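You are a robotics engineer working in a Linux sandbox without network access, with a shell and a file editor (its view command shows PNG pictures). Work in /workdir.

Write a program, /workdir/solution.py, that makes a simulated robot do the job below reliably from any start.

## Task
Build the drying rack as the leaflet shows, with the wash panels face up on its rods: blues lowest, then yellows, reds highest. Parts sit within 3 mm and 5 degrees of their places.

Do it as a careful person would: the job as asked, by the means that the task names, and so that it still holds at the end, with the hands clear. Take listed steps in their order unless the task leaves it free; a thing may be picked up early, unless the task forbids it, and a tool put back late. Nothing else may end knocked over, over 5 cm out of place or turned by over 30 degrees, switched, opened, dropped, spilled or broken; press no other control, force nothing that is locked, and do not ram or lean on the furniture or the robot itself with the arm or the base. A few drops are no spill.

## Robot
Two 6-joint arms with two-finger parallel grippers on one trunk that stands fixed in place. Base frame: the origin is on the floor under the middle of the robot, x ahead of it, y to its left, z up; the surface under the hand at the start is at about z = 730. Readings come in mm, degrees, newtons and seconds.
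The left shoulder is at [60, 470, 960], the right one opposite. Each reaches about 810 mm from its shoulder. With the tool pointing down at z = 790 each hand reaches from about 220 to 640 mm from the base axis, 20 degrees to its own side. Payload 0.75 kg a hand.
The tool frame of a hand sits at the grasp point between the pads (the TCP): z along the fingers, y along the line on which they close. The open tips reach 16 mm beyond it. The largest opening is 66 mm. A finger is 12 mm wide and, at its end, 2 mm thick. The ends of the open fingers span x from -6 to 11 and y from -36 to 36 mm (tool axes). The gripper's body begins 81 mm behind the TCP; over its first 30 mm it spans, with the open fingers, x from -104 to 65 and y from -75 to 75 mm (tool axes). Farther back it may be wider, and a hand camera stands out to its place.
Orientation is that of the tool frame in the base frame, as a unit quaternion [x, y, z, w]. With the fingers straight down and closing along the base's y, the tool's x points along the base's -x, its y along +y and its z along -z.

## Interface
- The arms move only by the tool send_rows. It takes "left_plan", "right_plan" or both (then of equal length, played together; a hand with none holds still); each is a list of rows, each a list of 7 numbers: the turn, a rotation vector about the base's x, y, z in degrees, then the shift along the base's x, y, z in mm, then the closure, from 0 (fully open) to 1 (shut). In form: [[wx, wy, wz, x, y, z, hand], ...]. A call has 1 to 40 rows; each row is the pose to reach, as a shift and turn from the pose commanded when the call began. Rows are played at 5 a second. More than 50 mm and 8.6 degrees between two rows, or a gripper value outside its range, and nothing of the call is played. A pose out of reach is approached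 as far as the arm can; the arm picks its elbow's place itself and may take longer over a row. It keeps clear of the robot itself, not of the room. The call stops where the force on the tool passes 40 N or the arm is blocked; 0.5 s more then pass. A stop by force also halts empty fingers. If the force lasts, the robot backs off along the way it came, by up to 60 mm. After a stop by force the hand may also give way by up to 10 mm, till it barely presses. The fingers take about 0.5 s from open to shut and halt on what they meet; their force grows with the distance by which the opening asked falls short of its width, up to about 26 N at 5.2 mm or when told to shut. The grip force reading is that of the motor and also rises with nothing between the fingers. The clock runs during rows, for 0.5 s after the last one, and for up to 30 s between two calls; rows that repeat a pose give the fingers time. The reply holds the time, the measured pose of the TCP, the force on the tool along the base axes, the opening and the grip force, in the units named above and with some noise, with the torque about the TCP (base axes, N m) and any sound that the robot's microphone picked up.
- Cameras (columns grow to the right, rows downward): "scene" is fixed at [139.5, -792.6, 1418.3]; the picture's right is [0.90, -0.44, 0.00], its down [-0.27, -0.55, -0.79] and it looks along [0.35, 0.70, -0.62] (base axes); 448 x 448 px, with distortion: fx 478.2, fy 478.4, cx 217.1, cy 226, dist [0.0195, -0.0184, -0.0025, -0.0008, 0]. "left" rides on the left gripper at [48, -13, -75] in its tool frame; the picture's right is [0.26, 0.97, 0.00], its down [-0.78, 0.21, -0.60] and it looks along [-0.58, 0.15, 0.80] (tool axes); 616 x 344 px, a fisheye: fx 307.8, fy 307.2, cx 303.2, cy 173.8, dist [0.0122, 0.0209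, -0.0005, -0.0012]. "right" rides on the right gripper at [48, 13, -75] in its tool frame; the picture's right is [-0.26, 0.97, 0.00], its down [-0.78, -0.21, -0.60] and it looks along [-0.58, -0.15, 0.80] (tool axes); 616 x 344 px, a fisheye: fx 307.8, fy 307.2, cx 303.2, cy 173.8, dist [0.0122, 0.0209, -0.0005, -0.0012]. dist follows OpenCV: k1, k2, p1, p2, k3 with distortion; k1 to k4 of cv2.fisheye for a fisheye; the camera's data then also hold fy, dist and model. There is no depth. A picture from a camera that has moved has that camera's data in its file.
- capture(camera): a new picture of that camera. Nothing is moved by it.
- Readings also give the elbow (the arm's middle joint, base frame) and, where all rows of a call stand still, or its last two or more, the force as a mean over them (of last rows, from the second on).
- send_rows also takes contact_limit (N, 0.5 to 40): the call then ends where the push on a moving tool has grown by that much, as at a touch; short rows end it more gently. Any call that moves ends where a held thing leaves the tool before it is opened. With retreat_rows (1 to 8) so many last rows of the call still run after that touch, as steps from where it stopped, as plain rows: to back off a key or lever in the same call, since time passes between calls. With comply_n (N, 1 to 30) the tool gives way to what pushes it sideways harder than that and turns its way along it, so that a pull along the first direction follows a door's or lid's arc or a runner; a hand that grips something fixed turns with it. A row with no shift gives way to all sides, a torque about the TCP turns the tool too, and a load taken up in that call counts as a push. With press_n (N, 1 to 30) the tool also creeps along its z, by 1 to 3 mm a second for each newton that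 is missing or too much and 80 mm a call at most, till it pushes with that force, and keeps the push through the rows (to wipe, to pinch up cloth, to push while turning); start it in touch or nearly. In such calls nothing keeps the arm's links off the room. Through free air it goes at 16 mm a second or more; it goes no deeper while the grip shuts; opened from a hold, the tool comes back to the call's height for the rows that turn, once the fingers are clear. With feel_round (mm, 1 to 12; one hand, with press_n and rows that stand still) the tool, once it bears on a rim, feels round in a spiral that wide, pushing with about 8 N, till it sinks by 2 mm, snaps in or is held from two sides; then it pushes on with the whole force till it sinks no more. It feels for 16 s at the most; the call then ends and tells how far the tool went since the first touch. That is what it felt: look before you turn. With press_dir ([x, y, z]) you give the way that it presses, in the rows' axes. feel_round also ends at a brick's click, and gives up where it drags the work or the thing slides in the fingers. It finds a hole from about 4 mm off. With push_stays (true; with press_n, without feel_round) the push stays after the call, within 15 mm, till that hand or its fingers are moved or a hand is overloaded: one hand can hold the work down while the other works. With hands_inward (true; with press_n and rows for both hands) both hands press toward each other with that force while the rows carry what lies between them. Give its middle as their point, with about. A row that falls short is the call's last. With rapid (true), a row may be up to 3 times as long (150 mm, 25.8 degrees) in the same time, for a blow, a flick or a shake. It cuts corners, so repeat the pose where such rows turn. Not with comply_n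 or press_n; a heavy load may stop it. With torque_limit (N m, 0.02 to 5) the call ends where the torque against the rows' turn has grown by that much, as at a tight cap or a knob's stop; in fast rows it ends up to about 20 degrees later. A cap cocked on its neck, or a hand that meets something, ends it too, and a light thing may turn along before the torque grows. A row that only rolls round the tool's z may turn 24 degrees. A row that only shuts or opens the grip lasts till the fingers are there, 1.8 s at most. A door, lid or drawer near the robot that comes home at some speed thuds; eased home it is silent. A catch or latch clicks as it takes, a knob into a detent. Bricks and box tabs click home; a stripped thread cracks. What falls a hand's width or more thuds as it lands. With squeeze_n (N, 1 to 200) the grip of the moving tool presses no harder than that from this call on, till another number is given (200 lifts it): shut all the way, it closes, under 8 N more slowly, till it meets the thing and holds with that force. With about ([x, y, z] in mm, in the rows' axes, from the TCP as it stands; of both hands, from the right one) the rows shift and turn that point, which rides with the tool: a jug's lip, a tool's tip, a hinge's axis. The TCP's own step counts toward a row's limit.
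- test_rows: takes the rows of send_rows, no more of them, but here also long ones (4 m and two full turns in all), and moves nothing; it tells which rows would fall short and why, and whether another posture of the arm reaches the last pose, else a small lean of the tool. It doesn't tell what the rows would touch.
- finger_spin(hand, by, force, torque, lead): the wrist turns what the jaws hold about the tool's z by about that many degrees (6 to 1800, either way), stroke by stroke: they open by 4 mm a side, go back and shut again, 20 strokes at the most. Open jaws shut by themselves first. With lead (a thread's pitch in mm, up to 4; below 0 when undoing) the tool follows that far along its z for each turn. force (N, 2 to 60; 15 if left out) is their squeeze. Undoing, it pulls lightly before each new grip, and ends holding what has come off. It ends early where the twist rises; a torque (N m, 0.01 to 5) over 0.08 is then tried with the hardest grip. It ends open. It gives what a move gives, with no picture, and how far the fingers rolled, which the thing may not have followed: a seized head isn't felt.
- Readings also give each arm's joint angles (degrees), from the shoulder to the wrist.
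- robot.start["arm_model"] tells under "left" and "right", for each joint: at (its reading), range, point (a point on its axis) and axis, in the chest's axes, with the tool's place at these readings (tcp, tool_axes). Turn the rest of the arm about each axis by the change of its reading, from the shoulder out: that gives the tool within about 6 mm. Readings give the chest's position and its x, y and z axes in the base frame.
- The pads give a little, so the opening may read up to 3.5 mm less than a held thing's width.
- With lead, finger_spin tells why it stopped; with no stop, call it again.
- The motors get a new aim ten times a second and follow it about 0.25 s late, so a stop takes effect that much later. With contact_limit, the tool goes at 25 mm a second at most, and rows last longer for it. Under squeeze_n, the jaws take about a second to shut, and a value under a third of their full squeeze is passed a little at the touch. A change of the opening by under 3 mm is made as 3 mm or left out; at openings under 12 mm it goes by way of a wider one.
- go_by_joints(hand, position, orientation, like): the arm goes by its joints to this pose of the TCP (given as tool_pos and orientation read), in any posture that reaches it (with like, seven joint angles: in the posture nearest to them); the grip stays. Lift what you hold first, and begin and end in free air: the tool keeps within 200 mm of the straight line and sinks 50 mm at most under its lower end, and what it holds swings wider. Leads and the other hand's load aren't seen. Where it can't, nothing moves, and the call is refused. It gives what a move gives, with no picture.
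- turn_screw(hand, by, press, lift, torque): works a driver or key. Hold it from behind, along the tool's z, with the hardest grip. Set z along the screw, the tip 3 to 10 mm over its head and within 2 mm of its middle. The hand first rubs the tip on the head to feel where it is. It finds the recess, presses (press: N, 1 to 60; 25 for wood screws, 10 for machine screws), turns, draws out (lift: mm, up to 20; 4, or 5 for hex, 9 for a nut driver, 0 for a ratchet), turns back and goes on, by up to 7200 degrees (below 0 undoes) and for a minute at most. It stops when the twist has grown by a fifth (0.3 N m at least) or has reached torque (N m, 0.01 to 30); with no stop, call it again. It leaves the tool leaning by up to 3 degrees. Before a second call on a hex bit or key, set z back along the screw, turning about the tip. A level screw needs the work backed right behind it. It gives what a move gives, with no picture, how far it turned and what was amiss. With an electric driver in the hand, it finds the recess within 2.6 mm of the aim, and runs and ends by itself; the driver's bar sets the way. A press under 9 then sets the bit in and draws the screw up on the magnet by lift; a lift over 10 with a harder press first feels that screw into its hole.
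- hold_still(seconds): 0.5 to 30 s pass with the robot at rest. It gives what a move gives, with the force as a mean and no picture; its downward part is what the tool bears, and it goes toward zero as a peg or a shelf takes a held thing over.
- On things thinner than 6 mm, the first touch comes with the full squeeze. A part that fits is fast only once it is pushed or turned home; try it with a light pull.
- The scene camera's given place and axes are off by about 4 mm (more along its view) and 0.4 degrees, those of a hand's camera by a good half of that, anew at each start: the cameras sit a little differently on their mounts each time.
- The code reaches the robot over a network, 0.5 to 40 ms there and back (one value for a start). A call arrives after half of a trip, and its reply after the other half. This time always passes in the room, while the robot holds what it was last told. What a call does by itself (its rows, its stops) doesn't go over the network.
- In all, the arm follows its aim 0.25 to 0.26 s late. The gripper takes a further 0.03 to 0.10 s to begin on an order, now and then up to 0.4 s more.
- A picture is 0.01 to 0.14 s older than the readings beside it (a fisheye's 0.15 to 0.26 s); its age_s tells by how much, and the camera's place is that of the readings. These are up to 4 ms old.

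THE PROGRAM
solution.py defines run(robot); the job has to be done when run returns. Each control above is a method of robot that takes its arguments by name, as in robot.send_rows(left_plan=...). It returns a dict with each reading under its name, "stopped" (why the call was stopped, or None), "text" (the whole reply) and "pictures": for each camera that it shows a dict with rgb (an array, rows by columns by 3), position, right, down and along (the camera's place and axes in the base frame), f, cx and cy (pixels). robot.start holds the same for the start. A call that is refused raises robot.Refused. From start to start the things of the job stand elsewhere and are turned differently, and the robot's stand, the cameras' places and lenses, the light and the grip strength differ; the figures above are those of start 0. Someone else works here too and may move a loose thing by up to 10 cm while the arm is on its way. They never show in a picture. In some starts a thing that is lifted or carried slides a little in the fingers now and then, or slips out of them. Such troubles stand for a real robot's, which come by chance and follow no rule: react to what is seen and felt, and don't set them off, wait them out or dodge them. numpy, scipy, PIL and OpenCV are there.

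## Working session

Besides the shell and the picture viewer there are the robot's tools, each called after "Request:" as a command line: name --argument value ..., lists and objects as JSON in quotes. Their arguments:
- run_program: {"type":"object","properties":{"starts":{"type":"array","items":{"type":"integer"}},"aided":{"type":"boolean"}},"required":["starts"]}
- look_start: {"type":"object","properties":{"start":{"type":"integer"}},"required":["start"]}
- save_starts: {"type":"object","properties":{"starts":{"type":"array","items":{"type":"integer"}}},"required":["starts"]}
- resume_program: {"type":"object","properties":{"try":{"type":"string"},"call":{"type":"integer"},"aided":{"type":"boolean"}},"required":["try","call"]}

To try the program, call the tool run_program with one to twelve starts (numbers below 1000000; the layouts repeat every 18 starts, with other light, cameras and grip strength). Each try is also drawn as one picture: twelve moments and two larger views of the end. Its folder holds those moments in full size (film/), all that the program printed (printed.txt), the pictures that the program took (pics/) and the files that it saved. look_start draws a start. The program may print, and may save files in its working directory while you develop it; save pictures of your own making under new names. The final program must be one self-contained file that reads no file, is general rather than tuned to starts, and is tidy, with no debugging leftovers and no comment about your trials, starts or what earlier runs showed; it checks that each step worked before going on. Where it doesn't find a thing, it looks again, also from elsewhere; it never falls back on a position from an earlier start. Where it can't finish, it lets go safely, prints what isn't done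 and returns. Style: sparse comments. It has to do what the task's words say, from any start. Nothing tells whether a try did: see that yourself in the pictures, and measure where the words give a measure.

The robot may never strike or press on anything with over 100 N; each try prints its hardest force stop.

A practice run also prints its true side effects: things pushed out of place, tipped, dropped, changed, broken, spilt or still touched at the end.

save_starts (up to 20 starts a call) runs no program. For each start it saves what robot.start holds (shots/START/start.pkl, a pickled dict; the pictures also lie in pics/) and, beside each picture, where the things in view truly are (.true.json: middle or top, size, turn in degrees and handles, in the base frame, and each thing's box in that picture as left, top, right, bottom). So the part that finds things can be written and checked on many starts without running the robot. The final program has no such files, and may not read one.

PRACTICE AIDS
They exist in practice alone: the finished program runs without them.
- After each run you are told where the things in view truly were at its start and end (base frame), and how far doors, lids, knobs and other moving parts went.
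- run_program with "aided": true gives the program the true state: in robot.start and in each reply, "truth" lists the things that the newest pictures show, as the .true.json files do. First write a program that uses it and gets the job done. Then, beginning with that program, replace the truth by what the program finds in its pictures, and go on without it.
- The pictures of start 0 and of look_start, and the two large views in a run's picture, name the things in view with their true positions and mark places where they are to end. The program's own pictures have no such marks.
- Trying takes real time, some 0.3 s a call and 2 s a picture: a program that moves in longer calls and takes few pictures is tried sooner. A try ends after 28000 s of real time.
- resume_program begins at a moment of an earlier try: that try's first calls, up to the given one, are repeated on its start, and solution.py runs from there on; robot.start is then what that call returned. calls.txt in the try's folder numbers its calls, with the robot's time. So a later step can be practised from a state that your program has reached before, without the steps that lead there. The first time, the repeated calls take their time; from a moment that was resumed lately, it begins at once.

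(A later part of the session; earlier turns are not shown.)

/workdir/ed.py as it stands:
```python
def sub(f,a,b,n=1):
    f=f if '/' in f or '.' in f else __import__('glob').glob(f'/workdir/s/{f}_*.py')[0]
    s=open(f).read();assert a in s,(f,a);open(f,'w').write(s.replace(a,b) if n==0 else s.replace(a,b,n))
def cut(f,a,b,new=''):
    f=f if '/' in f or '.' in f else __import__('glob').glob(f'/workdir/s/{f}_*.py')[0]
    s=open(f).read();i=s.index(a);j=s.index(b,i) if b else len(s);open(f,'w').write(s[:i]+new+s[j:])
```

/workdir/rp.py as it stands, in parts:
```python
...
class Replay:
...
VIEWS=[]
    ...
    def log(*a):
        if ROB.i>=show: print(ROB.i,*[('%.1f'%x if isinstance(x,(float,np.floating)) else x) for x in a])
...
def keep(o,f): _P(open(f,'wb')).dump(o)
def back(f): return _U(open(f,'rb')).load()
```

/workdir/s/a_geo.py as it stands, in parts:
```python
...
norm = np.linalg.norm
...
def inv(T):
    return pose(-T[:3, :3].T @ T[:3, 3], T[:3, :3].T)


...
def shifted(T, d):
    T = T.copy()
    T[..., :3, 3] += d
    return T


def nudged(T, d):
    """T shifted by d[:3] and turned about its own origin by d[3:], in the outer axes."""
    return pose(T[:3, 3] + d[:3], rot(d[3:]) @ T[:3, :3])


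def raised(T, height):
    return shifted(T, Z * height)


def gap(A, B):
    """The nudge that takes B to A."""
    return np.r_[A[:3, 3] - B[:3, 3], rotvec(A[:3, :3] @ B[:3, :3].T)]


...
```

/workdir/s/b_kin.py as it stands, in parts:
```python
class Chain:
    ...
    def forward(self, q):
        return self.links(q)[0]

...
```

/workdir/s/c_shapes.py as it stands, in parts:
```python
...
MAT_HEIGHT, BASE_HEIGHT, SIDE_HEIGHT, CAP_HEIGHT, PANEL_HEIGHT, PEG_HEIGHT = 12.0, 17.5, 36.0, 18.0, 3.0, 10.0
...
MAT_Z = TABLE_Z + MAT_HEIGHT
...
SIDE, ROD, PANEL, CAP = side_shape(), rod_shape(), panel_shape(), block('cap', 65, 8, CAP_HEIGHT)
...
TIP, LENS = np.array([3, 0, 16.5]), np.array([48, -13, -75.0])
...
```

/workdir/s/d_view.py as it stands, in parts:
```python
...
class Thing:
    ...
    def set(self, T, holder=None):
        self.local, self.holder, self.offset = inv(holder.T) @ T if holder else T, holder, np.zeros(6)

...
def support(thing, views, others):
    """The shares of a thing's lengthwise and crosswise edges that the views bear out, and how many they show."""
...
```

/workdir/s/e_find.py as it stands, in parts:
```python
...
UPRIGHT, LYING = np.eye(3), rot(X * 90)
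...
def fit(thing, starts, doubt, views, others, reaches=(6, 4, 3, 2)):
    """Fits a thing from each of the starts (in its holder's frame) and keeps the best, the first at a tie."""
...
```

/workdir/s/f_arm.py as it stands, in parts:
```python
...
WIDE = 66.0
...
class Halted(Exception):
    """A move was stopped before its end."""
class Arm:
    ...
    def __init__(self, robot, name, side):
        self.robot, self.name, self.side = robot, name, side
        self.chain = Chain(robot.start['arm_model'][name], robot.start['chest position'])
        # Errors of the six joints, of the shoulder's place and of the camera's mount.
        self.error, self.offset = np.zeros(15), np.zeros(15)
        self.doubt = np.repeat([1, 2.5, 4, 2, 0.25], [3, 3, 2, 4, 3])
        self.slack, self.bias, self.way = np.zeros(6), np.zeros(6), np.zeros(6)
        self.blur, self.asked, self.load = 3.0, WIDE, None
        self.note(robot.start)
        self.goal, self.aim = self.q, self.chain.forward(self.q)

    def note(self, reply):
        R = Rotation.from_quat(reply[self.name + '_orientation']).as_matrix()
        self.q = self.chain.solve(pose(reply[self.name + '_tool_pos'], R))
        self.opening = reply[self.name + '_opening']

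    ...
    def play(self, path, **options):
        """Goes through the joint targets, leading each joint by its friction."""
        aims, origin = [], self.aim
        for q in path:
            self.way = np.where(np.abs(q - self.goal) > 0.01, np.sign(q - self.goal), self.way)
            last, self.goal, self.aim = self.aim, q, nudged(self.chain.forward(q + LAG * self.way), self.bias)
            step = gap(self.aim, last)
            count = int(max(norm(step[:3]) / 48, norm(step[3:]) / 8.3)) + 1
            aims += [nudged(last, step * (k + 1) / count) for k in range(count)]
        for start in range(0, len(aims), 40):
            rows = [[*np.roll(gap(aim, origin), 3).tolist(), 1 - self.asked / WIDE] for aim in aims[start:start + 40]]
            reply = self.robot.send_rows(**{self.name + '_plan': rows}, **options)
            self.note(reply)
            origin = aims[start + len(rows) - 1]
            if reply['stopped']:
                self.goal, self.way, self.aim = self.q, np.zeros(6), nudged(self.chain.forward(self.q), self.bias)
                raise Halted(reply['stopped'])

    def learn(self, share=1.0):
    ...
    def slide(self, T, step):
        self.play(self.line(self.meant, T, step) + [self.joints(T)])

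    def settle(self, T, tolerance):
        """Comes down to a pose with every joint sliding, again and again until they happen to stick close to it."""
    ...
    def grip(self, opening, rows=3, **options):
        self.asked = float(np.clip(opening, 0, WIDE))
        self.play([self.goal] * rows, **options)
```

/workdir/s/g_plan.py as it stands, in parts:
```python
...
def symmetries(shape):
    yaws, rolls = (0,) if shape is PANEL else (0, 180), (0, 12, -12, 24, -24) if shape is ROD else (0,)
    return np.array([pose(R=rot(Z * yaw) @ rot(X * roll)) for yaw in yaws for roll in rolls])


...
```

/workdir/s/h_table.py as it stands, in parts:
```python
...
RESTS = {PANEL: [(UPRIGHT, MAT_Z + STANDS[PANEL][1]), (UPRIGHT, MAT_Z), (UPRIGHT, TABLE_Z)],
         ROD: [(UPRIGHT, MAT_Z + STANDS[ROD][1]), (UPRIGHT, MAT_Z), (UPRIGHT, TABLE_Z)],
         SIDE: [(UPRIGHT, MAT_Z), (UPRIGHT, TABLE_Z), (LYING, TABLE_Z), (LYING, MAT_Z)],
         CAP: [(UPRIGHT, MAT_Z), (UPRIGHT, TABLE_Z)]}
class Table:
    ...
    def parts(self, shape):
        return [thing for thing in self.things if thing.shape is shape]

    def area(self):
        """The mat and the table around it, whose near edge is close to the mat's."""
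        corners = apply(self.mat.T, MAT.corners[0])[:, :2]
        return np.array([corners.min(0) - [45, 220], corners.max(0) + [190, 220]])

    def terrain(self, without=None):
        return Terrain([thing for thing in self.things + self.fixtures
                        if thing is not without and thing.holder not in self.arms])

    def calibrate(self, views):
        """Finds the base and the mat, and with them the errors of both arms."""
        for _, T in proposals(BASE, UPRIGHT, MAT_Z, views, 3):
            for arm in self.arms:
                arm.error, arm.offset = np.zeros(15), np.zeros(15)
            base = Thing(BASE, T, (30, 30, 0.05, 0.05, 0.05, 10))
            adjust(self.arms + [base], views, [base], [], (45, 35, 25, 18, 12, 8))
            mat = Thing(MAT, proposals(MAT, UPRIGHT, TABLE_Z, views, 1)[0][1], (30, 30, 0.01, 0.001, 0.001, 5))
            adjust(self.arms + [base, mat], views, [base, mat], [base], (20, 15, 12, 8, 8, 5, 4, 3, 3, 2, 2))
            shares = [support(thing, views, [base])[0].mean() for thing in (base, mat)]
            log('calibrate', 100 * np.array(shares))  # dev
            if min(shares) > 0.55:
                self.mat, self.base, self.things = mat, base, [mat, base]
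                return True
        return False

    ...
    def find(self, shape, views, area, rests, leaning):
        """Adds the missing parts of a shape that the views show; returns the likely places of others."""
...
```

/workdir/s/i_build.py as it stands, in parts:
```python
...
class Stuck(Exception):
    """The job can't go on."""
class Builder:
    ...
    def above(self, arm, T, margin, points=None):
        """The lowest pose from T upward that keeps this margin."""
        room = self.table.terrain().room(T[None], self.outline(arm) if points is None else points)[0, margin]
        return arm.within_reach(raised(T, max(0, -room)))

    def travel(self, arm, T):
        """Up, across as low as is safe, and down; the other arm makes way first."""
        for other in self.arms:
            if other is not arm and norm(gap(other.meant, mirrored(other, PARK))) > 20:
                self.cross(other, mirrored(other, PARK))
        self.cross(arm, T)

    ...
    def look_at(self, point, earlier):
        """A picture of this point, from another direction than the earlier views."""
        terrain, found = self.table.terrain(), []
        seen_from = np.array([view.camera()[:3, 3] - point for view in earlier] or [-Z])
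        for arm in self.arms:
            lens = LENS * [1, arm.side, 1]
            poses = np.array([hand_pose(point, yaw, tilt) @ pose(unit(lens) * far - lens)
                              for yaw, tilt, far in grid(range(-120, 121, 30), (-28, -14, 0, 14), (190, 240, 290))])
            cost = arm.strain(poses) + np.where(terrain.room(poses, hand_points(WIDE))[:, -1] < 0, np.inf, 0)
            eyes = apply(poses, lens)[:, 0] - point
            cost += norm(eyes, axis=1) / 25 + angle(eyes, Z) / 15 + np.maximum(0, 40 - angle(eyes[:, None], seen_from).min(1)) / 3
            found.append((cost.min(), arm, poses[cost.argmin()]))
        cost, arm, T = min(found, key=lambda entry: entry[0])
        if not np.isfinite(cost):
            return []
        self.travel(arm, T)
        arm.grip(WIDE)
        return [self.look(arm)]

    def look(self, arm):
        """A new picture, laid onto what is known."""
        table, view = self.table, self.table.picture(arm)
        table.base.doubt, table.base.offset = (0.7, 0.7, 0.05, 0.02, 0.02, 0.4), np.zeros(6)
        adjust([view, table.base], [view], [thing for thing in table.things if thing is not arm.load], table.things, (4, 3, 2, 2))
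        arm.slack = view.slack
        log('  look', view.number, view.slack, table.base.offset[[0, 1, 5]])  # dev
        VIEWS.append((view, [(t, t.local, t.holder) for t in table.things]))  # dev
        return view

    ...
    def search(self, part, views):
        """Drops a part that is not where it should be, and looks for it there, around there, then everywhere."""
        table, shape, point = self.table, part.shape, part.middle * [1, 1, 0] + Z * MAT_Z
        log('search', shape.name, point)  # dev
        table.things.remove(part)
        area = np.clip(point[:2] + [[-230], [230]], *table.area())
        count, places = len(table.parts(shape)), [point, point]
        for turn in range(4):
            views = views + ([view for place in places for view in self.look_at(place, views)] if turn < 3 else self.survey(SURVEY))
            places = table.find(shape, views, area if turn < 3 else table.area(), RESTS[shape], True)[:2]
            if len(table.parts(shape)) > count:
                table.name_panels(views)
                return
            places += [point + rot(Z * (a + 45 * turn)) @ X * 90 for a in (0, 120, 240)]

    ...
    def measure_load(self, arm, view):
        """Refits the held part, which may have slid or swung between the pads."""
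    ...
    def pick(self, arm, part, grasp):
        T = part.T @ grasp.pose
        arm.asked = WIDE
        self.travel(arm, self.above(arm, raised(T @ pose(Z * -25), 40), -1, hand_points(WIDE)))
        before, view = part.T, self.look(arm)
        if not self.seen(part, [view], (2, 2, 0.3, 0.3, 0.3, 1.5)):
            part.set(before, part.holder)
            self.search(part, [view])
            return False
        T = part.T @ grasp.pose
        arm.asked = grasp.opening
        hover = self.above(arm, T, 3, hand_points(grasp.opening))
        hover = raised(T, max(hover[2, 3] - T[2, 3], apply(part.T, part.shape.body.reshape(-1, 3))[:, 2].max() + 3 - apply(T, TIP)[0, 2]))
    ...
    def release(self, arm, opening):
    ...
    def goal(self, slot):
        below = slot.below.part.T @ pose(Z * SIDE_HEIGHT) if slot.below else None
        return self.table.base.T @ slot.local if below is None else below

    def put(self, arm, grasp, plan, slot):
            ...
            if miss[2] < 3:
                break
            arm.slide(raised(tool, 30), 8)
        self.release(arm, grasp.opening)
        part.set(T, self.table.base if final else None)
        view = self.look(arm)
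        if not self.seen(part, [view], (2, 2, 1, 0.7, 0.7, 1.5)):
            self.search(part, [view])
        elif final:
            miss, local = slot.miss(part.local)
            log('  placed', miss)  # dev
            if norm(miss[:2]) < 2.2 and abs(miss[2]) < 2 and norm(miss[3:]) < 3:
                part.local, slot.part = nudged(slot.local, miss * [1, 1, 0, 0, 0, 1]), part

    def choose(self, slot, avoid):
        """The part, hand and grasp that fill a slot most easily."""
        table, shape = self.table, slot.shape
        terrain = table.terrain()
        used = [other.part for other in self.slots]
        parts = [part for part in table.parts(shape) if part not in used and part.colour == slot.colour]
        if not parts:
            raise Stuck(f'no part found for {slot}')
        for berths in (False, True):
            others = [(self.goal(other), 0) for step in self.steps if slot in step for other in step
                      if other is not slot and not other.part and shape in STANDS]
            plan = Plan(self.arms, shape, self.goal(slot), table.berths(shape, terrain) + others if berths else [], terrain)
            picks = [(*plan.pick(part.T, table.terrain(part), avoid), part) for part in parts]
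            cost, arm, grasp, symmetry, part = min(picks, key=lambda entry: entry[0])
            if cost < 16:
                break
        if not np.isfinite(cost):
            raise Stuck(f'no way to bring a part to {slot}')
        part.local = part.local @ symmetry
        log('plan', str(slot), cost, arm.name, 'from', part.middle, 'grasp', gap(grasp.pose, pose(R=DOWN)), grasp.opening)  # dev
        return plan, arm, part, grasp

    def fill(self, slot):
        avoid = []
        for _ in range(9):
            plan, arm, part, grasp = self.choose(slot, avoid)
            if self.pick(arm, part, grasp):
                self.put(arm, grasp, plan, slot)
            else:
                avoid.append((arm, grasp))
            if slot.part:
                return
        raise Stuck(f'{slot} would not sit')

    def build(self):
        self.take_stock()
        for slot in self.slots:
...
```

```bash
cd /workdir && export OMP_NUM_THREADS=1
python - <<'EOF'
from ed import *
sub('f','''                self.goal, self.way, self.aim = self.q, np.zeros(6), nudged(self.chain.forward(self.q), self.bias)
                raise Halted(reply['stopped'])
''','''                self.restart()
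                raise Halted(reply['stopped'])

    def restart(self):
        """Takes the command to be where the arm is."""
        self.goal, self.aim, self.way, self.bias = self.q, self.chain.forward(self.q), np.zeros(6), np.zeros(6)
''')
sub('f','''        self.note(robot.start)
        self.goal, self.aim = self.q, self.chain.forward(self.q)
''','''        self.note(robot.start)
        self.restart()
''')
sub('f','''        self.slack, self.bias, self.way = np.zeros(6), np.zeros(6), np.zeros(6)
        self.blur, self.asked, self.load = 3.0, WIDE, None
''','''        self.slack, self.blur, self.asked, self.load = np.zeros(6), 3.0, WIDE, None
''')
sub('i','''        for arm in self.arms:
            lens = LENS * [1, arm.side, 1]''','''        for arm in (arm for arm in self.arms if not arm.load):
            lens = LENS * [1, arm.side, 1]''')
sub('i','''        self.travel(arm, T)
        arm.grip(WIDE)
''','''        arm.asked = WIDE
        self.travel(arm, T)
''')
sub('i','''        VIEWS.append(''','''        log('      all', *['%s%d/%d' % (t.shape.name[0], 100 * s @ c / c.sum(), c.sum()) for t in table.things for s, c in [support(t, [view], table.things)] if c.sum() > 20])  # dev
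        VIEWS.append(''')
sub('i','''            if self.pick(arm, part, grasp):
                self.put(arm, grasp, plan, slot)
            else:
                avoid.append((arm, grasp))
            if slot.part:
                return
''','''            try:
                if self.pick(arm, part, grasp):
                    self.put(arm, grasp, plan, slot)
                else:
                    avoid.append((arm, grasp))
            except Halted:
                self.recover(arm, part, grasp)
            if self.filled(slot):
                return
''')
sub('i','''    def fill(self, slot):''','''    def recover(self, arm, part, grasp):
        self.release(arm, grasp.opening)
        self.search(part, [])

    def filled(self, slot):
        """Whether a part sits in the slot; it then counts as part of the rack."""
        base = self.table.base
        for part in self.table.parts(slot.shape):
            miss, local = slot.miss(inv(base.T) @ part.T)
            if part.colour == slot.colour and norm(miss[:2]) < 2.2 and abs(miss[2]) < 2 and norm(miss[3:]) < 3:
                log('  placed', miss)  # dev
                part.set(base.T @ nudged(slot.local, miss * [1, 1, 0, 0, 0, 1]), base)
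                slot.part = part
                return True
        return False

    def fill(self, slot):''')
cut('i','''        elif final:
            miss, local''','''    def choose''','''        log('  released', slot.miss(inv(self.table.base.T) @ part.T)[0])  # dev

''')
sub('i',"table.find(shape, views, area if turn < 3 else table.area(), RESTS[shape], True)","table.find(shape, views, area if turn < 3 else table.area(), RESTS[shape] + [(R, MAT_Z + BASE_HEIGHT) for R in (UPRIGHT, LYING)], True)")
EOF
cat > x4.py <<'EOF'
TRIALS=[((0,0),6,3),((2,0),6,3),((0,2),6,3),((-2,-1),6,3),((2,0),3,0),((-2,0),3,0),((0,-2),3,0),((0,0),3,0),((2,2),8,5),((-2,2),3,3),((1,0),3,0),((0,1),3,0),((0,0),6,2)]
def _put(B,arm,grasp,plan,slot):
    part=arm.load;robot=arm.robot
    B.measure_load(arm,B.look(arm))
    T,final=plan.put(arm,grasp,part.local,B.table.terrain());log('final',final)
    while TRIALS:
        off,press,feel=TRIALS.pop(0)
        B.travel(arm,B.above(arm,raised(T@inv(part.local),25),-1))
        B.measure_load(arm,B.look(arm))
        T=min(B.goal(slot)@symmetries(SIDE),key=lambda P:norm(gap(P,T)));tool=T@inv(part.local)
        arm.settle(shifted(tool,[*off,13]),0.8)
        log('TRIAL',off,press,feel,'start',gap(arm.T,tool))
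        t0=REC[-1][2]['time_s'];before=arm.chain.forward(arm.q)
        o=robot.send_rows(**{arm.name+'_plan':[[0,0,0,0,0,0,1]]*(5 if feel else 20)},press_n=press,press_dir=[0,0,-1],**({'feel_round':feel} if feel else {}))
        arm.note(o);log('   END',gap(arm.T,tool),'t',o['time_s']-t0,'F',o[arm.name+'_force'],'|',o['text'].split('1.0]]')[-1].strip())
        arm.restart()
        B.measure_load(arm,B.look(arm));log('   PART',gap(part.T,T))
        if not TRIALS: break
        arm.slide(raised(arm.meant,25),4);log('   up miss',gap(arm.meant,arm.T),'bias',arm.bias)
    B.release(arm,38);raise Stuck('end')
Builder.put=_put
_steps=leaflet_steps
def leaflet_steps(): return _steps()[:1]
EOF
python mk.py dev "$(cat x4.py)"
```

```text
1373 lines
```

Request:
run_program --starts '[0,6,11]'

```text
start 0: the program ran to its end; ended at 451 s after 165 calls; force stops 0; side effects: none; picture: runs/016_start0/film.png
truly, at the start (base frame, mm): notched side middle [525.0, 120.0, 765.0], turned -90.0 degrees; rack rod middle [300.0, 240.0, 754.0], turned -90.0 degrees; ultramarine wash panel middle [364.0, -330.0, 753.0], turned -90.0 degrees; notched side middle [525.0, 168.0, 765.0], turned -90.0 degrees; rack rod middle [340.0, 240.0, 754.0], turned -90.0 degrees; phthalo blue wash panel middle [516.0, -245.0, 753.0], turned -90.0 degrees; notched side middle [525.0, 216.0, 765.0], turned -90.0 degrees; rack rod middle [380.0, 240.0, 754.0], turned -90.0 degrees; gamboge wash panel middle [364.0, -415.0, 753.0], turned -90.0 degrees; notched side middle [525.0, 264.0, 765.0], turned -90.0 degrees; rack rod middle [420.0, 240.0, 754.0], turned -90.0 degrees; lemon yellow wash panel middle [516.0, -330.0, 753.0], turned -90.0 degrees; notched side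 middle [562.0, 307.0, 765.0], turned 83.0 degrees; rack rod middle [300.0, -45.0, 754.0], turned -90.0 degrees; scarlet wash panel middle [516.0, -415.0, 753.0], turned -90.0 degrees; notched side middle [477.0, 426.0, 738.0], turned 6.0 degrees
truly, at the end (base frame, mm): notched side middle [525.0, 120.0, 765.0], turned -90.0 degrees; rack rod middle [300.0, 240.0, 754.0], turned -90.0 degrees; ultramarine wash panel middle [364.0, -330.0, 753.0], turned -90.0 degrees; notched side middle [525.0, 168.0, 765.0], turned -90.0 degrees; rack rod middle [340.0, 240.0, 754.0], turned -90.0 degrees; phthalo blue wash panel middle [516.0, -245.0, 753.0], turned -90.0 degrees; notched side middle [525.0, 216.0, 765.0], turned -90.0 degrees; rack rod middle [380.0, 240.0, 754.0], turned -90.0 degrees; gamboge wash panel middle [364.0, -415.0, 753.0], turned -90.0 degrees; notched side middle [525.0, 264.0, 765.0], turned -90.0 degrees; rack rod middle [420.0, 240.0, 754.0], turned -90.0 degrees; lemon yellow wash panel middle [516.0, -330.0, 753.0], turned -90.0 degrees; notched side middle [495.0, 46.0, 783.0], turned 94.0 degrees; rack rod middle [300.0, -45.0, 754.0], turned -90.0 degrees; scarlet wash panel middle [516.0, -415.0, 753.0], turned -90.0 degrees; notched side middle [477.0, 426.0, 738.0], turned 6.0 degrees
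Not done: end

start 6: the program ran to its end; ended at 470 s after 178 calls; force stops 0; side effects: none; picture: runs/016_start6/film.png
truly, at the start (base frame, mm): notched side middle [575.0, 170.0, 765.0], turned -90.0 degrees; rack rod middle [350.0, 290.0, 754.0], turned -90.0 degrees; ultramarine wash panel middle [414.0, -280.0, 753.0], turned -90.0 degrees; notched side middle [575.0, 218.0, 765.0], turned -90.0 degrees; rack rod middle [390.0, 290.0, 754.0], turned -90.0 degrees; phthalo blue wash panel middle [566.0, -195.0, 753.0], turned -90.0 degrees; notched side middle [575.0, 266.0, 765.0], turned -90.0 degrees; rack rod middle [430.0, 290.0, 754.0], turned -90.0 degrees; gamboge wash panel middle [414.0, -365.0, 753.0], turned -90.0 degrees; notched side middle [575.0, 314.0, 765.0], turned -90.0 degrees; rack rod middle [470.0, 290.0, 754.0], turned -90.0 degrees; lemon yellow wash panel middle [566.0, -280.0, 753.0], turned -90.0 degrees; notched side middle [575.0, 362.0, 765.0], turned -90.0 degrees; rack rod middle [350.0, 5.0, 754.0], turned -90.0 degrees; scarlet wash panel middle [566.0, -365.0, 753.0], turned -90.0 degrees; notched side middle [575.0, 410.0, 765.0], turned -90.0 degrees
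truly, at the end (base frame, mm): notched side middle [575.0, 170.0, 765.0], turned -90.0 degrees; rack rod middle [349.0, 290.0, 754.0], turned -90.0 degrees; ultramarine wash panel middle [414.0, -280.0, 753.0], turned -90.0 degrees; notched side middle [575.0, 218.0, 765.0], turned -90.0 degrees; rack rod middle [389.0, 290.0, 754.0], turned -90.0 degrees; phthalo blue wash panel middle [566.0, -195.0, 753.0], turned -90.0 degrees; notched side middle [575.0, 266.0, 765.0], turned -90.0 degrees; rack rod middle [429.0, 290.0, 754.0], turned -90.0 degrees; gamboge wash panel middle [414.0, -365.0, 753.0], turned -90.0 degrees; notched side middle [575.0, 314.0, 765.0], turned -90.0 degrees; rack rod middle [469.0, 290.0, 754.0], turned -90.0 degrees; lemon yellow wash panel middle [566.0, -280.0, 753.0], turned -90.0 degrees; notched side middle [575.0, 362.0, 765.0], turned -90.0 degrees; rack rod middle [349.0, 5.0, 754.0], turned -90.0 degrees; scarlet wash panel middle [566.0, -365.0, 753.0], turned -90.0 degrees; notched side middle [543.0, 89.0, 783.0], turned -87.0 degrees
Not done: end

start 11: the program ran to its end; ended at 413 s after 160 calls; force stops 0; side effects: none; picture: runs/016_start11/film.png
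truly, at the start (base frame, mm): notched side middle [525.0, 170.0, 765.0], turned -90.0 degrees; rack rod middle [300.0, 290.0, 754.0], turned -90.0 degrees; ultramarine wash panel middle [364.0, -280.0, 753.0], turned -90.0 degrees; notched side middle [525.0, 218.0, 765.0], turned -90.0 degrees; rack rod middle [340.0, 290.0, 754.0], turned -90.0 degrees; phthalo blue wash panel middle [516.0, -195.0, 753.0], turned -90.0 degrees; notched side middle [525.0, 266.0, 765.0], turned -90.0 degrees; rack rod middle [380.0, 290.0, 754.0], turned -90.0 degrees; gamboge wash panel middle [364.0, -365.0, 753.0], turned -90.0 degrees; notched side middle [525.0, 314.0, 765.0], turned -90.0 degrees; rack rod middle [420.0, 290.0, 754.0], turned -90.0 degrees; lemon yellow wash panel middle [516.0, -280.0, 753.0], turned -90.0 degrees; notched side middle [525.0, 362.0, 765.0], turned -90.0 degrees; rack rod middle [300.0, 5.0, 754.0], turned -90.0 degrees; scarlet wash panel middle [516.0, -365.0, 753.0], turned -90.0 degrees; notched side middle [527.0, 433.0, 765.0], turned -130.0 degrees
truly, at the end (base frame, mm): notched side middle [525.0, 170.0, 765.0], turned -90.0 degrees; rack rod middle [299.0, 290.0, 754.0], turned -90.0 degrees; ultramarine wash panel middle [364.0, -280.0, 753.0], turned -90.0 degrees; notched side middle [525.0, 218.0, 765.0], turned -90.0 degrees; rack rod middle [339.0, 290.0, 754.0], turned -90.0 degrees; phthalo blue wash panel middle [516.0, -195.0, 753.0], turned -90.0 degrees; notched side middle [525.0, 266.0, 765.0], turned -90.0 degrees; rack rod middle [379.0, 290.0, 754.0], turned -90.0 degrees; gamboge wash panel middle [364.0, -365.0, 753.0], turned -90.0 degrees; notched side middle [525.0, 314.0, 765.0], turned -90.0 degrees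; rack rod middle [419.0, 290.0, 754.0], turned -90.0 degrees; lemon yellow wash panel middle [516.0, -280.0, 753.0], turned -90.0 degrees; notched side middle [525.0, 362.0, 765.0], turned -90.0 degrees; rack rod middle [299.0, 5.0, 754.0], turned -90.0 degrees; scarlet wash panel middle [516.0, -365.0, 753.0], turned -90.0 degrees; notched side middle [503.0, 92.0, 783.0], turned -89.0 degrees
Not done: end
```

```bash
cd /workdir && for s in 0 6; do echo == $s; grep -E "TRIAL|END|PART|STOP|search|up miss|SOUND|plan" runs/016_start$s/log.txt | cut -c1-260; done
```

```text
== 0
50 plan the left side, 18 mm up 7.5 left from [565.6 309.7 760. ] grasp [-14.    0.   35.1   0.  -22.    0. ] 38
67 TRIAL (0, 0) 6 3 start [ 0.1  0.2 15.3  0.1 -0.1  0.1]
68    END [-0.4  3.2 -1.6  0.6 -0.   0.6] t 18.1 F [-7.2, 7.7, 6.7] | 
69    PART [-1.2  3.8  0.5  0.4 -0.1  0.5]
70    up miss [ 0.8  1.4 14.9 -0.3 -0.9 -0.7] bias [0. 0. 0. 0. 0. 0.]
78 TRIAL (2, 0) 6 3 start [ 2.7 -0.1 14.1 -0.  -0.  -0.1]
79 STOPPED stopped in row 5 (left hand): it sank and bears again, or is held from two sides; the commanded pose is now the measured one
79    END [-2.8  2.8 -1.7 -0.  -0.4  0.5] t 18.5 F [-1.4, 0.7, 2.4] | stopped in row 5 (left hand): it sank and bears again, or is held from two sides; the commanded pose is now the measured one
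80    PART [-2.6  3.2  0.5  0.1 -0.2  0.8]
81    up miss [ 1.  -1.8  7.4 -0.5 -0.5 -0.2] bias [0. 0. 0. 0. 0. 0.]
85 TRIAL (0, 2) 6 3 start [ 0.2  1.4 13.2  0.2 -0.1  0.3]
86 STOPPED stopped in row 5 (left hand): it sank and bears again, or is held from two sides; the commanded pose is now the measured one
86    END [-4.1  5.  -0.4  0.1 -1.2  0.7] t 8.2 F [-1.4, 1.0, 0.5] | stopped in row 5 (left hand): it sank and bears again, or is held from two sides; the commanded pose is now the measured one
87    PART [-4.1  5.3  0.4  0.1 -0.2  0.9]
88    up miss [ 2.1 -1.2  8.  -0.4 -0.7 -0.2] bias [0. 0. 0. 0. 0. 0.]
92 TRIAL (-2, -1) 6 3 start [-2.2 -1.3 12.  -0.   0.2 -0.2]
93    END [ 4.2 -6.1  4.3  0.2  0.9 -0. ] t 17.5 F [1.1, -4.0, 6.8] | 
94    PART [ 2.5 -5.4  5.4  0.3  4.8  0. ]
95    up miss [ 5.1 -4.9 19.4 -1.2 -1.7  0.1] bias [0. 0. 0. 0. 0. 0.]
99 TRIAL (2, 0) 3 0 start [ 2.2 -0.3 14.  -0.1 -0.  -0.1]
100    END [ 3.1 -0.3  8.1  0.  -0.1 -0.2] t 4.5 F [-1.0, 1.5, 3.6] | 
101    PART [ 2.  -0.   6.5 -0.   4.7 -0.1]
102    up miss [ 3.7 -3.3 16.4 -0.8 -1.2 -0.3] bias [0. 0. 0. 0. 0. 0.]
107 TRIAL (-2, 0) 3 0 start [-2.3  0.1 12.5  0.2  0.   0. ]
108    END [-1.3  0.4  8.1  0.2 -0.1  0. ] t 4.5 F [0.4, 0.8, 3.2] | 
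109    PART [-2.2  0.5  7.6  0.1  3.9  0.2]
110    up miss [ 3.3 -3.6 15.6 -0.9 -1.1 -0.5] bias [0. 0. 0. 0. 0. 0.]
115 TRIAL (0, -2) 3 0 start [ 0.4 -2.2 12.7  0.1 -0.  -0.1]
116    END [ 1.6 -3.1  0.7 -0.  -0.4 -0.4] t 4.6 F [1.5, -1.6, 3.0] | 
117    PART [ 1.4 -3.5  0.7  0.   0.1 -0.3]
118    up miss [ 4.5 -5.  15.2 -1.2 -1.4 -0.5] bias [0. 0. 0. 0. 0. 0.]
121 TRIAL (0, 0) 3 0 start [ 0.   0.7 13.   0.1  0.1 -0. ]
122    END [ 0.7  0.7  0.7 -0.   0.1 -0.3] t 4.5 F [-1.3, 0.9, 3.4] | 
123    PART [ 0.6  0.4  0.8 -0.   0.1 -0.2]
124    up miss [ 2.8 -4.  13.2 -1.2 -0.9 -0.6] bias [0. 0. 0. 0. 0. 0.]
127 TRIAL (2, 2) 8 5 start [ 2.2  1.8 13.  -0.3  0.  -0.1]
128    END [10.3  2.7 -2.3  0.  -0.7 -0.2] t 17.9 F [-3.1, 3.2, 7.7] | 
129    PART [ 9.5  2.5  0.7  0.   0.  -0.3]
130    up miss [ 6.1 -3.5 22.2 -1.  -1.6 -0.6] bias [0. 0. 0. 0. 0. 0.]
135 TRIAL (-2, 2) 3 3 start [-2.2  1.7 13.9 -0.2 -0.  -0.3]
136    END [ 2.2  3.1 -0.6  0.3  0.  -0. ] t 18.1 F [-1.1, 2.0, 1.8] | 
137    PART [ 1.   3.6  1.   0.4 -0.   0.3]
138    up miss [ 0.3 -2.  13.4 -0.8 -0.9 -0.1] bias [0. 0. 0. 0. 0. 0.]
143 TRIAL (1, 0) 3 0 start [ 0.7  0.6 12.7  0.   0.1  0.2]
144    END [ 1.5 -0.   1.1 -0.2 -0.2  0.1] t 4.5 F [-0.8, 0.1, 2.9] | 
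145    PART [ 1.3  0.   0.9 -0.1  0.1  0.1]
146    up miss [ 3.9 -5.3 14.5 -1.4 -1.2 -0.7] bias [0. 0. 0. 0. 0. 0.]
152 TRIAL (0, 1) 3 0 start [-0.1  1.1 14.1 -0.1  0.  -0.2]
153    END [ 0.3  1.1  1.2 -0.2 -0.3 -0.2] t 4.5 F [-0.7, -1.1, 3.7] | 
154    PART [ 0.1  0.6  0.9 -0.1  0.2 -0.1]
155    up miss [ 2.7 -4.5 14.3 -1.3 -1.1 -0.5] bias [0. 0. 0. 0. 0. 0.]
158 TRIAL (0, 0) 6 2 start [-0.3  0.3 11.3 -0.2 -0.1  0.1]
159    END [ 0.9  0.6 -1.4 -0.7 -1.  -0.4] t 17.9 F [3.0, -1.4, 6.9] | 
160    PART [-0.2  0.3  1.  -0.5 -0.2 -0.1]
== 6
50 plan the left side, 18 mm up 7.6 left from [581.  409.7 760. ] grasp [-14.    0.   35.1   0.  -22.    0. ] 38
69 TRIAL (0, 0) 6 3 start [-0.3 -0.  13.1 -0.2 -0.1  0. ]
70    END [-2.7  3.3 -0.4  0.2 -0.4  2. ] t 18.0 F [-1.8, 2.9, 5.2] | 
71    PART [-3.1  3.8  0.2  0.2 -0.   1.8]
72    up miss [ 5.5 -0.5 20.3 -0.7 -1.6 -0.2] bias [0. 0. 0. 0. 0. 0.]
81 TRIAL (2, 0) 6 3 start [ 1.6 -1.2 13.1 -0.1 -0.1 -0.1]
82    END [-1.5 -2.9  6.3 -0.5 -0.6 -1.7] t 17.3 F [5.0, -4.5, 5.0] | 
83    PART [-3.4 -3.7  6.1 -0.3  5.1 -1.7]
84    up miss [ 9.9 -2.  18.1 -1.5 -2.2  0. ] bias [0. 0. 0. 0. 0. 0.]
91 TRIAL (0, 2) 6 3 start [-0.5  2.8 12.9 -0.  -0.1 -0.1]
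92 STOPPED stopped in row 5 (left hand): it sank and bears again, or is held from two sides; the commanded pose is now the measured one
92    END [ 3.9 -0.9  6.3 -0.2 -0.1 -0.4] t 10.1 F [-0.6, 0.9, -1.0] | stopped in row 5 (left hand): it sank and bears again, or is held from two sides; the commanded pose is now the measured one
93    PART [ 2.1 -1.3  5.9 -0.1  4.9 -0.1]
94    up miss [ 2.7 -1.   7.5 -0.6 -0.4 -0.1] bias [0. 0. 0. 0. 0. 0.]
98 TRIAL (-2, -1) 6 3 start [-2.7 -1.5 13.6 -0.   0.3  0. ]
99 STOPPED stopped in row 5 (left hand): it sank and bears again, or is held from two sides; the commanded pose is now the measured one
99    END [-4.5 -4.8 -0.6 -0.4 -0.3  0.6] t 12.9 F [-0.5, 0.3, 0.2] | stopped in row 5 (left hand): it sank and bears again, or is held from two sides; the commanded pose is now the measured one
100    PART [-4.9 -4.8  0.3 -0.2 -0.3  0.9]
101    up miss [ 1.7 -0.6  7.7 -0.5 -0.4  0.3] bias [0. 0. 0. 0. 0. 0.]
107 TRIAL (2, 0) 3 0 start [ 2.4 -0.1 12.8 -0.2  0.  -0.3]
108    END [ 3.5  0.6  9.8  0.  -0.3  0. ] t 4.5 F [-2.4, 1.5, 3.9] | 
109    PART [ 2.9  0.4  9.7  0.   1.5 -0.4]
110    up miss [ 4.2 -2.2 18.2 -1.  -1.6 -0.1] bias [0. 0. 0. 0. 0. 0.]
115 TRIAL (-2, 0) 3 0 start [-2.6 -0.2 11.3  0.2  0.   0.2]
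116    END [-1.7 -0.2 10.7  0.2 -0.4 -0.1] t 4.5 F [0.2, -1.1, 3.3] | 
117    PART [-2.  -0.2 10.7  0.1  0.5 -0.2]
118    up miss [ 3.  -4.  13.4 -0.6 -1.3 -0.4] bias [0. 0. 0. 0. 0. 0.]
123 TRIAL (0, -2) 3 0 start [-0.8 -1.9 13.7 -0.1  0.1  0.1]
124    END [-0.1 -2.1  0.4 -0.  -0.2 -0.1] t 4.5 F [-1.3, 0.6, 2.8] | 
125    PART [-0.  -2.5  0.3  0.  -0.1 -0. ]
126    up miss [ 3.1 -2.2 12.8 -0.7 -1.1 -0.1] bias [0. 0. 0. 0. 0. 0.]
130 TRIAL (0, 0) 3 0 start [ 0.2  0.3 14.1 -0.   0.   0.1]
131    END [ 1.3 -0.2  0.6 -0.1 -0.3  0. ] t 4.6 F [-0.4, 0.5, 3.9] | 
132    PART [ 1.3 -0.   0.4 -0.1 -0.2 -0.1]
133    up miss [ 3.6 -2.5 13.3 -1.  -1.3 -0.1] bias [0. 0. 0. 0. 0. 0.]
137 TRIAL (2, 2) 8 5 start [ 1.5  1.6 12.9 -0.3 -0.1  0. ]
138    END [-4.3  1.5 -0.9 -0.9 -1.  -0.8] t 17.9 F [-5.7, 1.8, 10.3] | 
139    PART [-4.7  1.2  0.4 -0.7 -0.1 -0.5]
140    up miss [ 2.5 -6.4 22.2 -1.4 -1.9 -0.4] bias [0. 0. 0. 0. 0. 0.]
146 TRIAL (-2, 2) 3 3 start [-1.5  1.9 14.3 -0.2 -0.1  0.1]
147    END [ 6.4  3.1  0.1  0.2 -0.3 -0.4] t 18.1 F [0.7, 0.4, 5.8] | 
148    PART [ 6.1  3.5  0.7  0.2 -0.2 -0.7]
149    up miss [ 5.6 -0.9 15.9 -0.7 -1.5 -1.2] bias [0. 0. 0. 0. 0. 0.]
153 TRIAL (1, 0) 3 0 start [ 1.5 -0.1 12.8  0.4  0.1  0.1]
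154    END [ 2.4 -0.3  0.7  0.2 -0.2 -0. ] t 4.5 F [-0.9, -0.3, 2.7] | 
155    PART [ 2.4 -0.3  0.6  0.1 -0.1  0.1]
156    up miss [ 3.1 -3.4 14.7 -1.  -1.2 -0.2] bias [0. 0. 0. 0. 0. 0.]
162 TRIAL (0, 1) 3 0 start [-0.1  1.  12.7  0.3  0.  -0.1]
163    END [ 0.8  0.9  0.6  0.3 -0.3 -0.1] t 4.5 F [0.2, -1.9, 3.4] | 
164    PART [ 0.6  1.   0.4  0.2 -0.1 -0.2]
165    up miss [ 2.6 -3.8 12.2 -0.6 -1.1 -0.4] bias [0. 0. 0. 0. 0. 0.]
171 TRIAL (0, 0) 6 2 start [ 0.6 -0.1 12.3 -0.1  0.1 -0. ]
172    END [-0.2 -0.5 -0.9 -0.8 -0.9 -0.2] t 17.9 F [4.7, -4.2, 7.3] | 
173    PART [-0.4 -1.   0.7 -0.7 -0.3  0.3]
```

```bash
cd /workdir
for s in 0 6 11; do echo == $s; grep -E "  all|  look|in hand" runs/016_start$s/log.txt | head -15 | cut -c1-260; done; grep -E "TRIAL|PART" runs/016_start11/log.txt | cut -c1-100 | paste - -
```

```text
== 0
53   look 25 [ 0.4  0.1  0.7  0.  -0.1 -0. ] [0. 0. 0.]
53       all m87/21 s95/64 s88/68 s93/77 s72/138 s86/56 s90/60
63   look 26 [ 0.2  0.4  0.9  0.  -0.  -0. ] [0. 0. 0.]
63       all s94/86 s89/62 s89/62 s73/68 s87/59
63   in hand [75.  90.6] [42. 30.] [-0.5  0.   0.4  0.4 -0.4  0.3]
65   look 27 [ 0.4 -0.2  0.1  0.1 -0.1  0. ] [ 0.5 -0.4  0.1]
65       all m48/26 b89/32 s88/115 s86/103 s90/89 s93/71 s86/106
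65   in hand [95.5 90.6] [42. 30.] [-0.2 -0.   0.3  0.2 -0.1  0. ]
69   look 28 [-0.1 -0.4  0.   0.1  0.   0.1] [0.3 0.5 0. ]
69       all s78/70 s89/81 s83/50 s18/60 s87/87
69   in hand [91.1 97. ] [43. 31.] [-0.6  0.3 -2.1  0.2 -0.2  0. ]
72   look 29 [ 0.2 -0.4  0.2  0.  -0.  -0. ] [-0.1  0.   0.3]
72       all m77/23 b61/28 s84/100 s85/92 s88/78 s74/74 s84/101
72   in hand [90.9 91.2] [42. 32.] [ 0.3 -0.2  0.2 -0.1 -0.1 -0.1]
80   look 30 [ 0.  -0.4 -0.1  0.   0.   0. ] [0.1 0.  0.1]
== 6
53   look 25 [-0.1 -0.3  0.  -0.   0.1  0. ] [0. 0. 0.]
53       all s76/76 s94/98 s95/59 s90/40 s78/130
63   look 26 [-0.2 -0.2  0.2  0.1  0.1  0.1] [0. 0. 0.]
63       all s88/40 s96/60 s97/84 s83/69
63   in hand [86.  83.9] [41. 29.] [-0.5 -0.1  0.5  0.3 -0.2  0.2]
65   look 27 [ 0.2 -0.6  0.3 -0.  -0.   0. ] [ 0.7 -0.3  0.1]
65       all b92/26 s93/100 s87/59 s90/79 s93/99 s89/108 s92/73
65   in hand [97.7 82.9] [41. 33.] [-0.2  0.1  0.4  0.1 -0.1  0.2]
71   look 28 [ 0.2 -0.6 -0.   0.   0.1  0. ] [0.4 0.  0.2]
71       all s85/65 s86/42 s92/78 s90/80 s63/64
71   in hand [90.5 87.9] [40. 31.] [ 0.2 -0.1 -1.   0.2  0.3  0.2]
74   look 29 [ 0.1 -0.5  0.4  0.   0.   0. ] [-0.3  0.1 -0.1]
74       all s90/80 s83/44 s89/65 s93/89 s95/95 s78/73
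74   in hand [95.3 87.9] [41. 31.] [-0.4  0.1 -0.2 -0.1 -0.2 -0.2]
83   look 30 [ 0.4 -0.8 -0.2  0.   0.1 -0.1] [-0.  -0.8  0.1]
== 11
53   look 25 [ 0.2 -0.3  0.5 -0.  -0.2 -0. ] [0. 0. 0.]
53       all s82/59 s91/143 s86/125 r93/30
59   look 26 [ 0.2  0.1  0.3  0.  -0.   0. ] [0. 0. 0.]
59       all s89/36 s96/72 s75/65
59   in hand [86.5 88.2] [35. 32.] [-0.5  0.4  0.8  0.2 -0.4  0. ]
61   look 27 [ 0.  -0.3  0.2  0.1  0.   0. ] [-0.5  0.3  0. ]
61       all s92/101 s86/109 s91/80 s90/108 s73/52 s84/68
61   in hand [94.7 91.4] [36. 33.] [-0.4  0.3  0.1  0.  -0.1  0. ]
69   look 28 [ 0.1 -0.3  0.2  0.1 -0.   0.1] [0. 0. 0.]
69       all s87/85 s92/60 s90/39 s89/91 s49/61
69   in hand [94.9 91.7] [37. 34.] [ 0.4  0.1 -0.8  0.2 -0.2  0.8]
72   look 29 [ 0.7 -0.4  0.7  0.  -0.1  0. ] [-0.5 -0.6 -0.1]
72       all b65/28 s94/90 s86/73 s93/54 s88/99 s72/32 s88/71
72   in hand [97.5 89.2] [38. 35.] [-0.7  0.   0.3  0.1 -0.7 -0.1]
76   look 30 [-0.1 -0.1  0.4  0.1 -0.   0.2] [-0.5 -0.   0.1]
67 TRIAL (0, 0) 6 3 start [-0.4  0.  13.7  0.1 -0.  -0.2]	69    PART [-2.8  3.3  0.3  0.6 -0.2  0.9]
74 TRIAL (2, 0) 6 3 start [ 2.1 -0.5 13.9 -0.1 -0.1 -0.1]	76    PART [ 3.9 -1.  10.9  0.3 -0.9  1.6]
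81 TRIAL (0, 2) 6 3 start [ 0.1  1.9 14.2 -0.1 -0.   0.1]	83    PART [-3.9  3.6  0.  -0.2 -0.7  1.5]
88 TRIAL (-2, -1) 6 3 start [-1.2 -1.2 13.1  0.3 -0.   0. ]	90    PART [ 0.9 -4.6  5.7 -0.5  4.8 -0.3]
94 TRIAL (2, 0) 3 0 start [ 1.8 -0.5 12.1 -0.   0.   0.1]	96    PART [ 2.2 -1.2 10.4 -0.1  0.2 -0. ]
102 TRIAL (-2, 0) 3 0 start [-1.3  0.5 12.7  0.1  0.1  0.2]	104    PART [-0.2 -1.1 10.2 -0.2  0.3 -0. ]
111 TRIAL (0, -2) 3 0 start [-0.  -1.1 12.4  0.1  0.2  0.3]	113    PART [-0.1 -1.7  7.8 -0.4  3.6  0.4]
119 TRIAL (0, 0) 3 0 start [ 0.6 -0.3 13.8 -0.2  0.   0.2]	121    PART [ 0.6 -0.1  7.2 -0.4  2.1  0.1]
126 TRIAL (2, 2) 8 5 start [ 2.1  2.3 11.4  0.1 -0.   0.1]	128    PART [ 5.5 -0.7  0.3 -0.1 -0.2  1. ]
133 TRIAL (-2, 2) 3 3 start [-1.9  2.6 12.3  0.1 -0.1 -0.1]	135    PART [-4.6  4.1  5.9 -0.9  4.6  1.9]
140 TRIAL (1, 0) 3 0 start [ 1.  -0.1 13.3  0.  -0.3 -0.2]	142    PART [ 1.7 -0.5  0.6 -0.1  0.1 -0.3]
147 TRIAL (0, 1) 3 0 start [ 0.6  0.7 13.8 -0.3 -0.4  0.1]	149    PART [ 1.2 -0.6  0.6 -0.3 -0.   0. ]
153 TRIAL (0, 0) 6 2 start [-0.   0.3 11.6  0.3  0.1 -0.1]	155    PART [ 0.5 -0.   0.7 -0.3 -0.4 -0.1]
```

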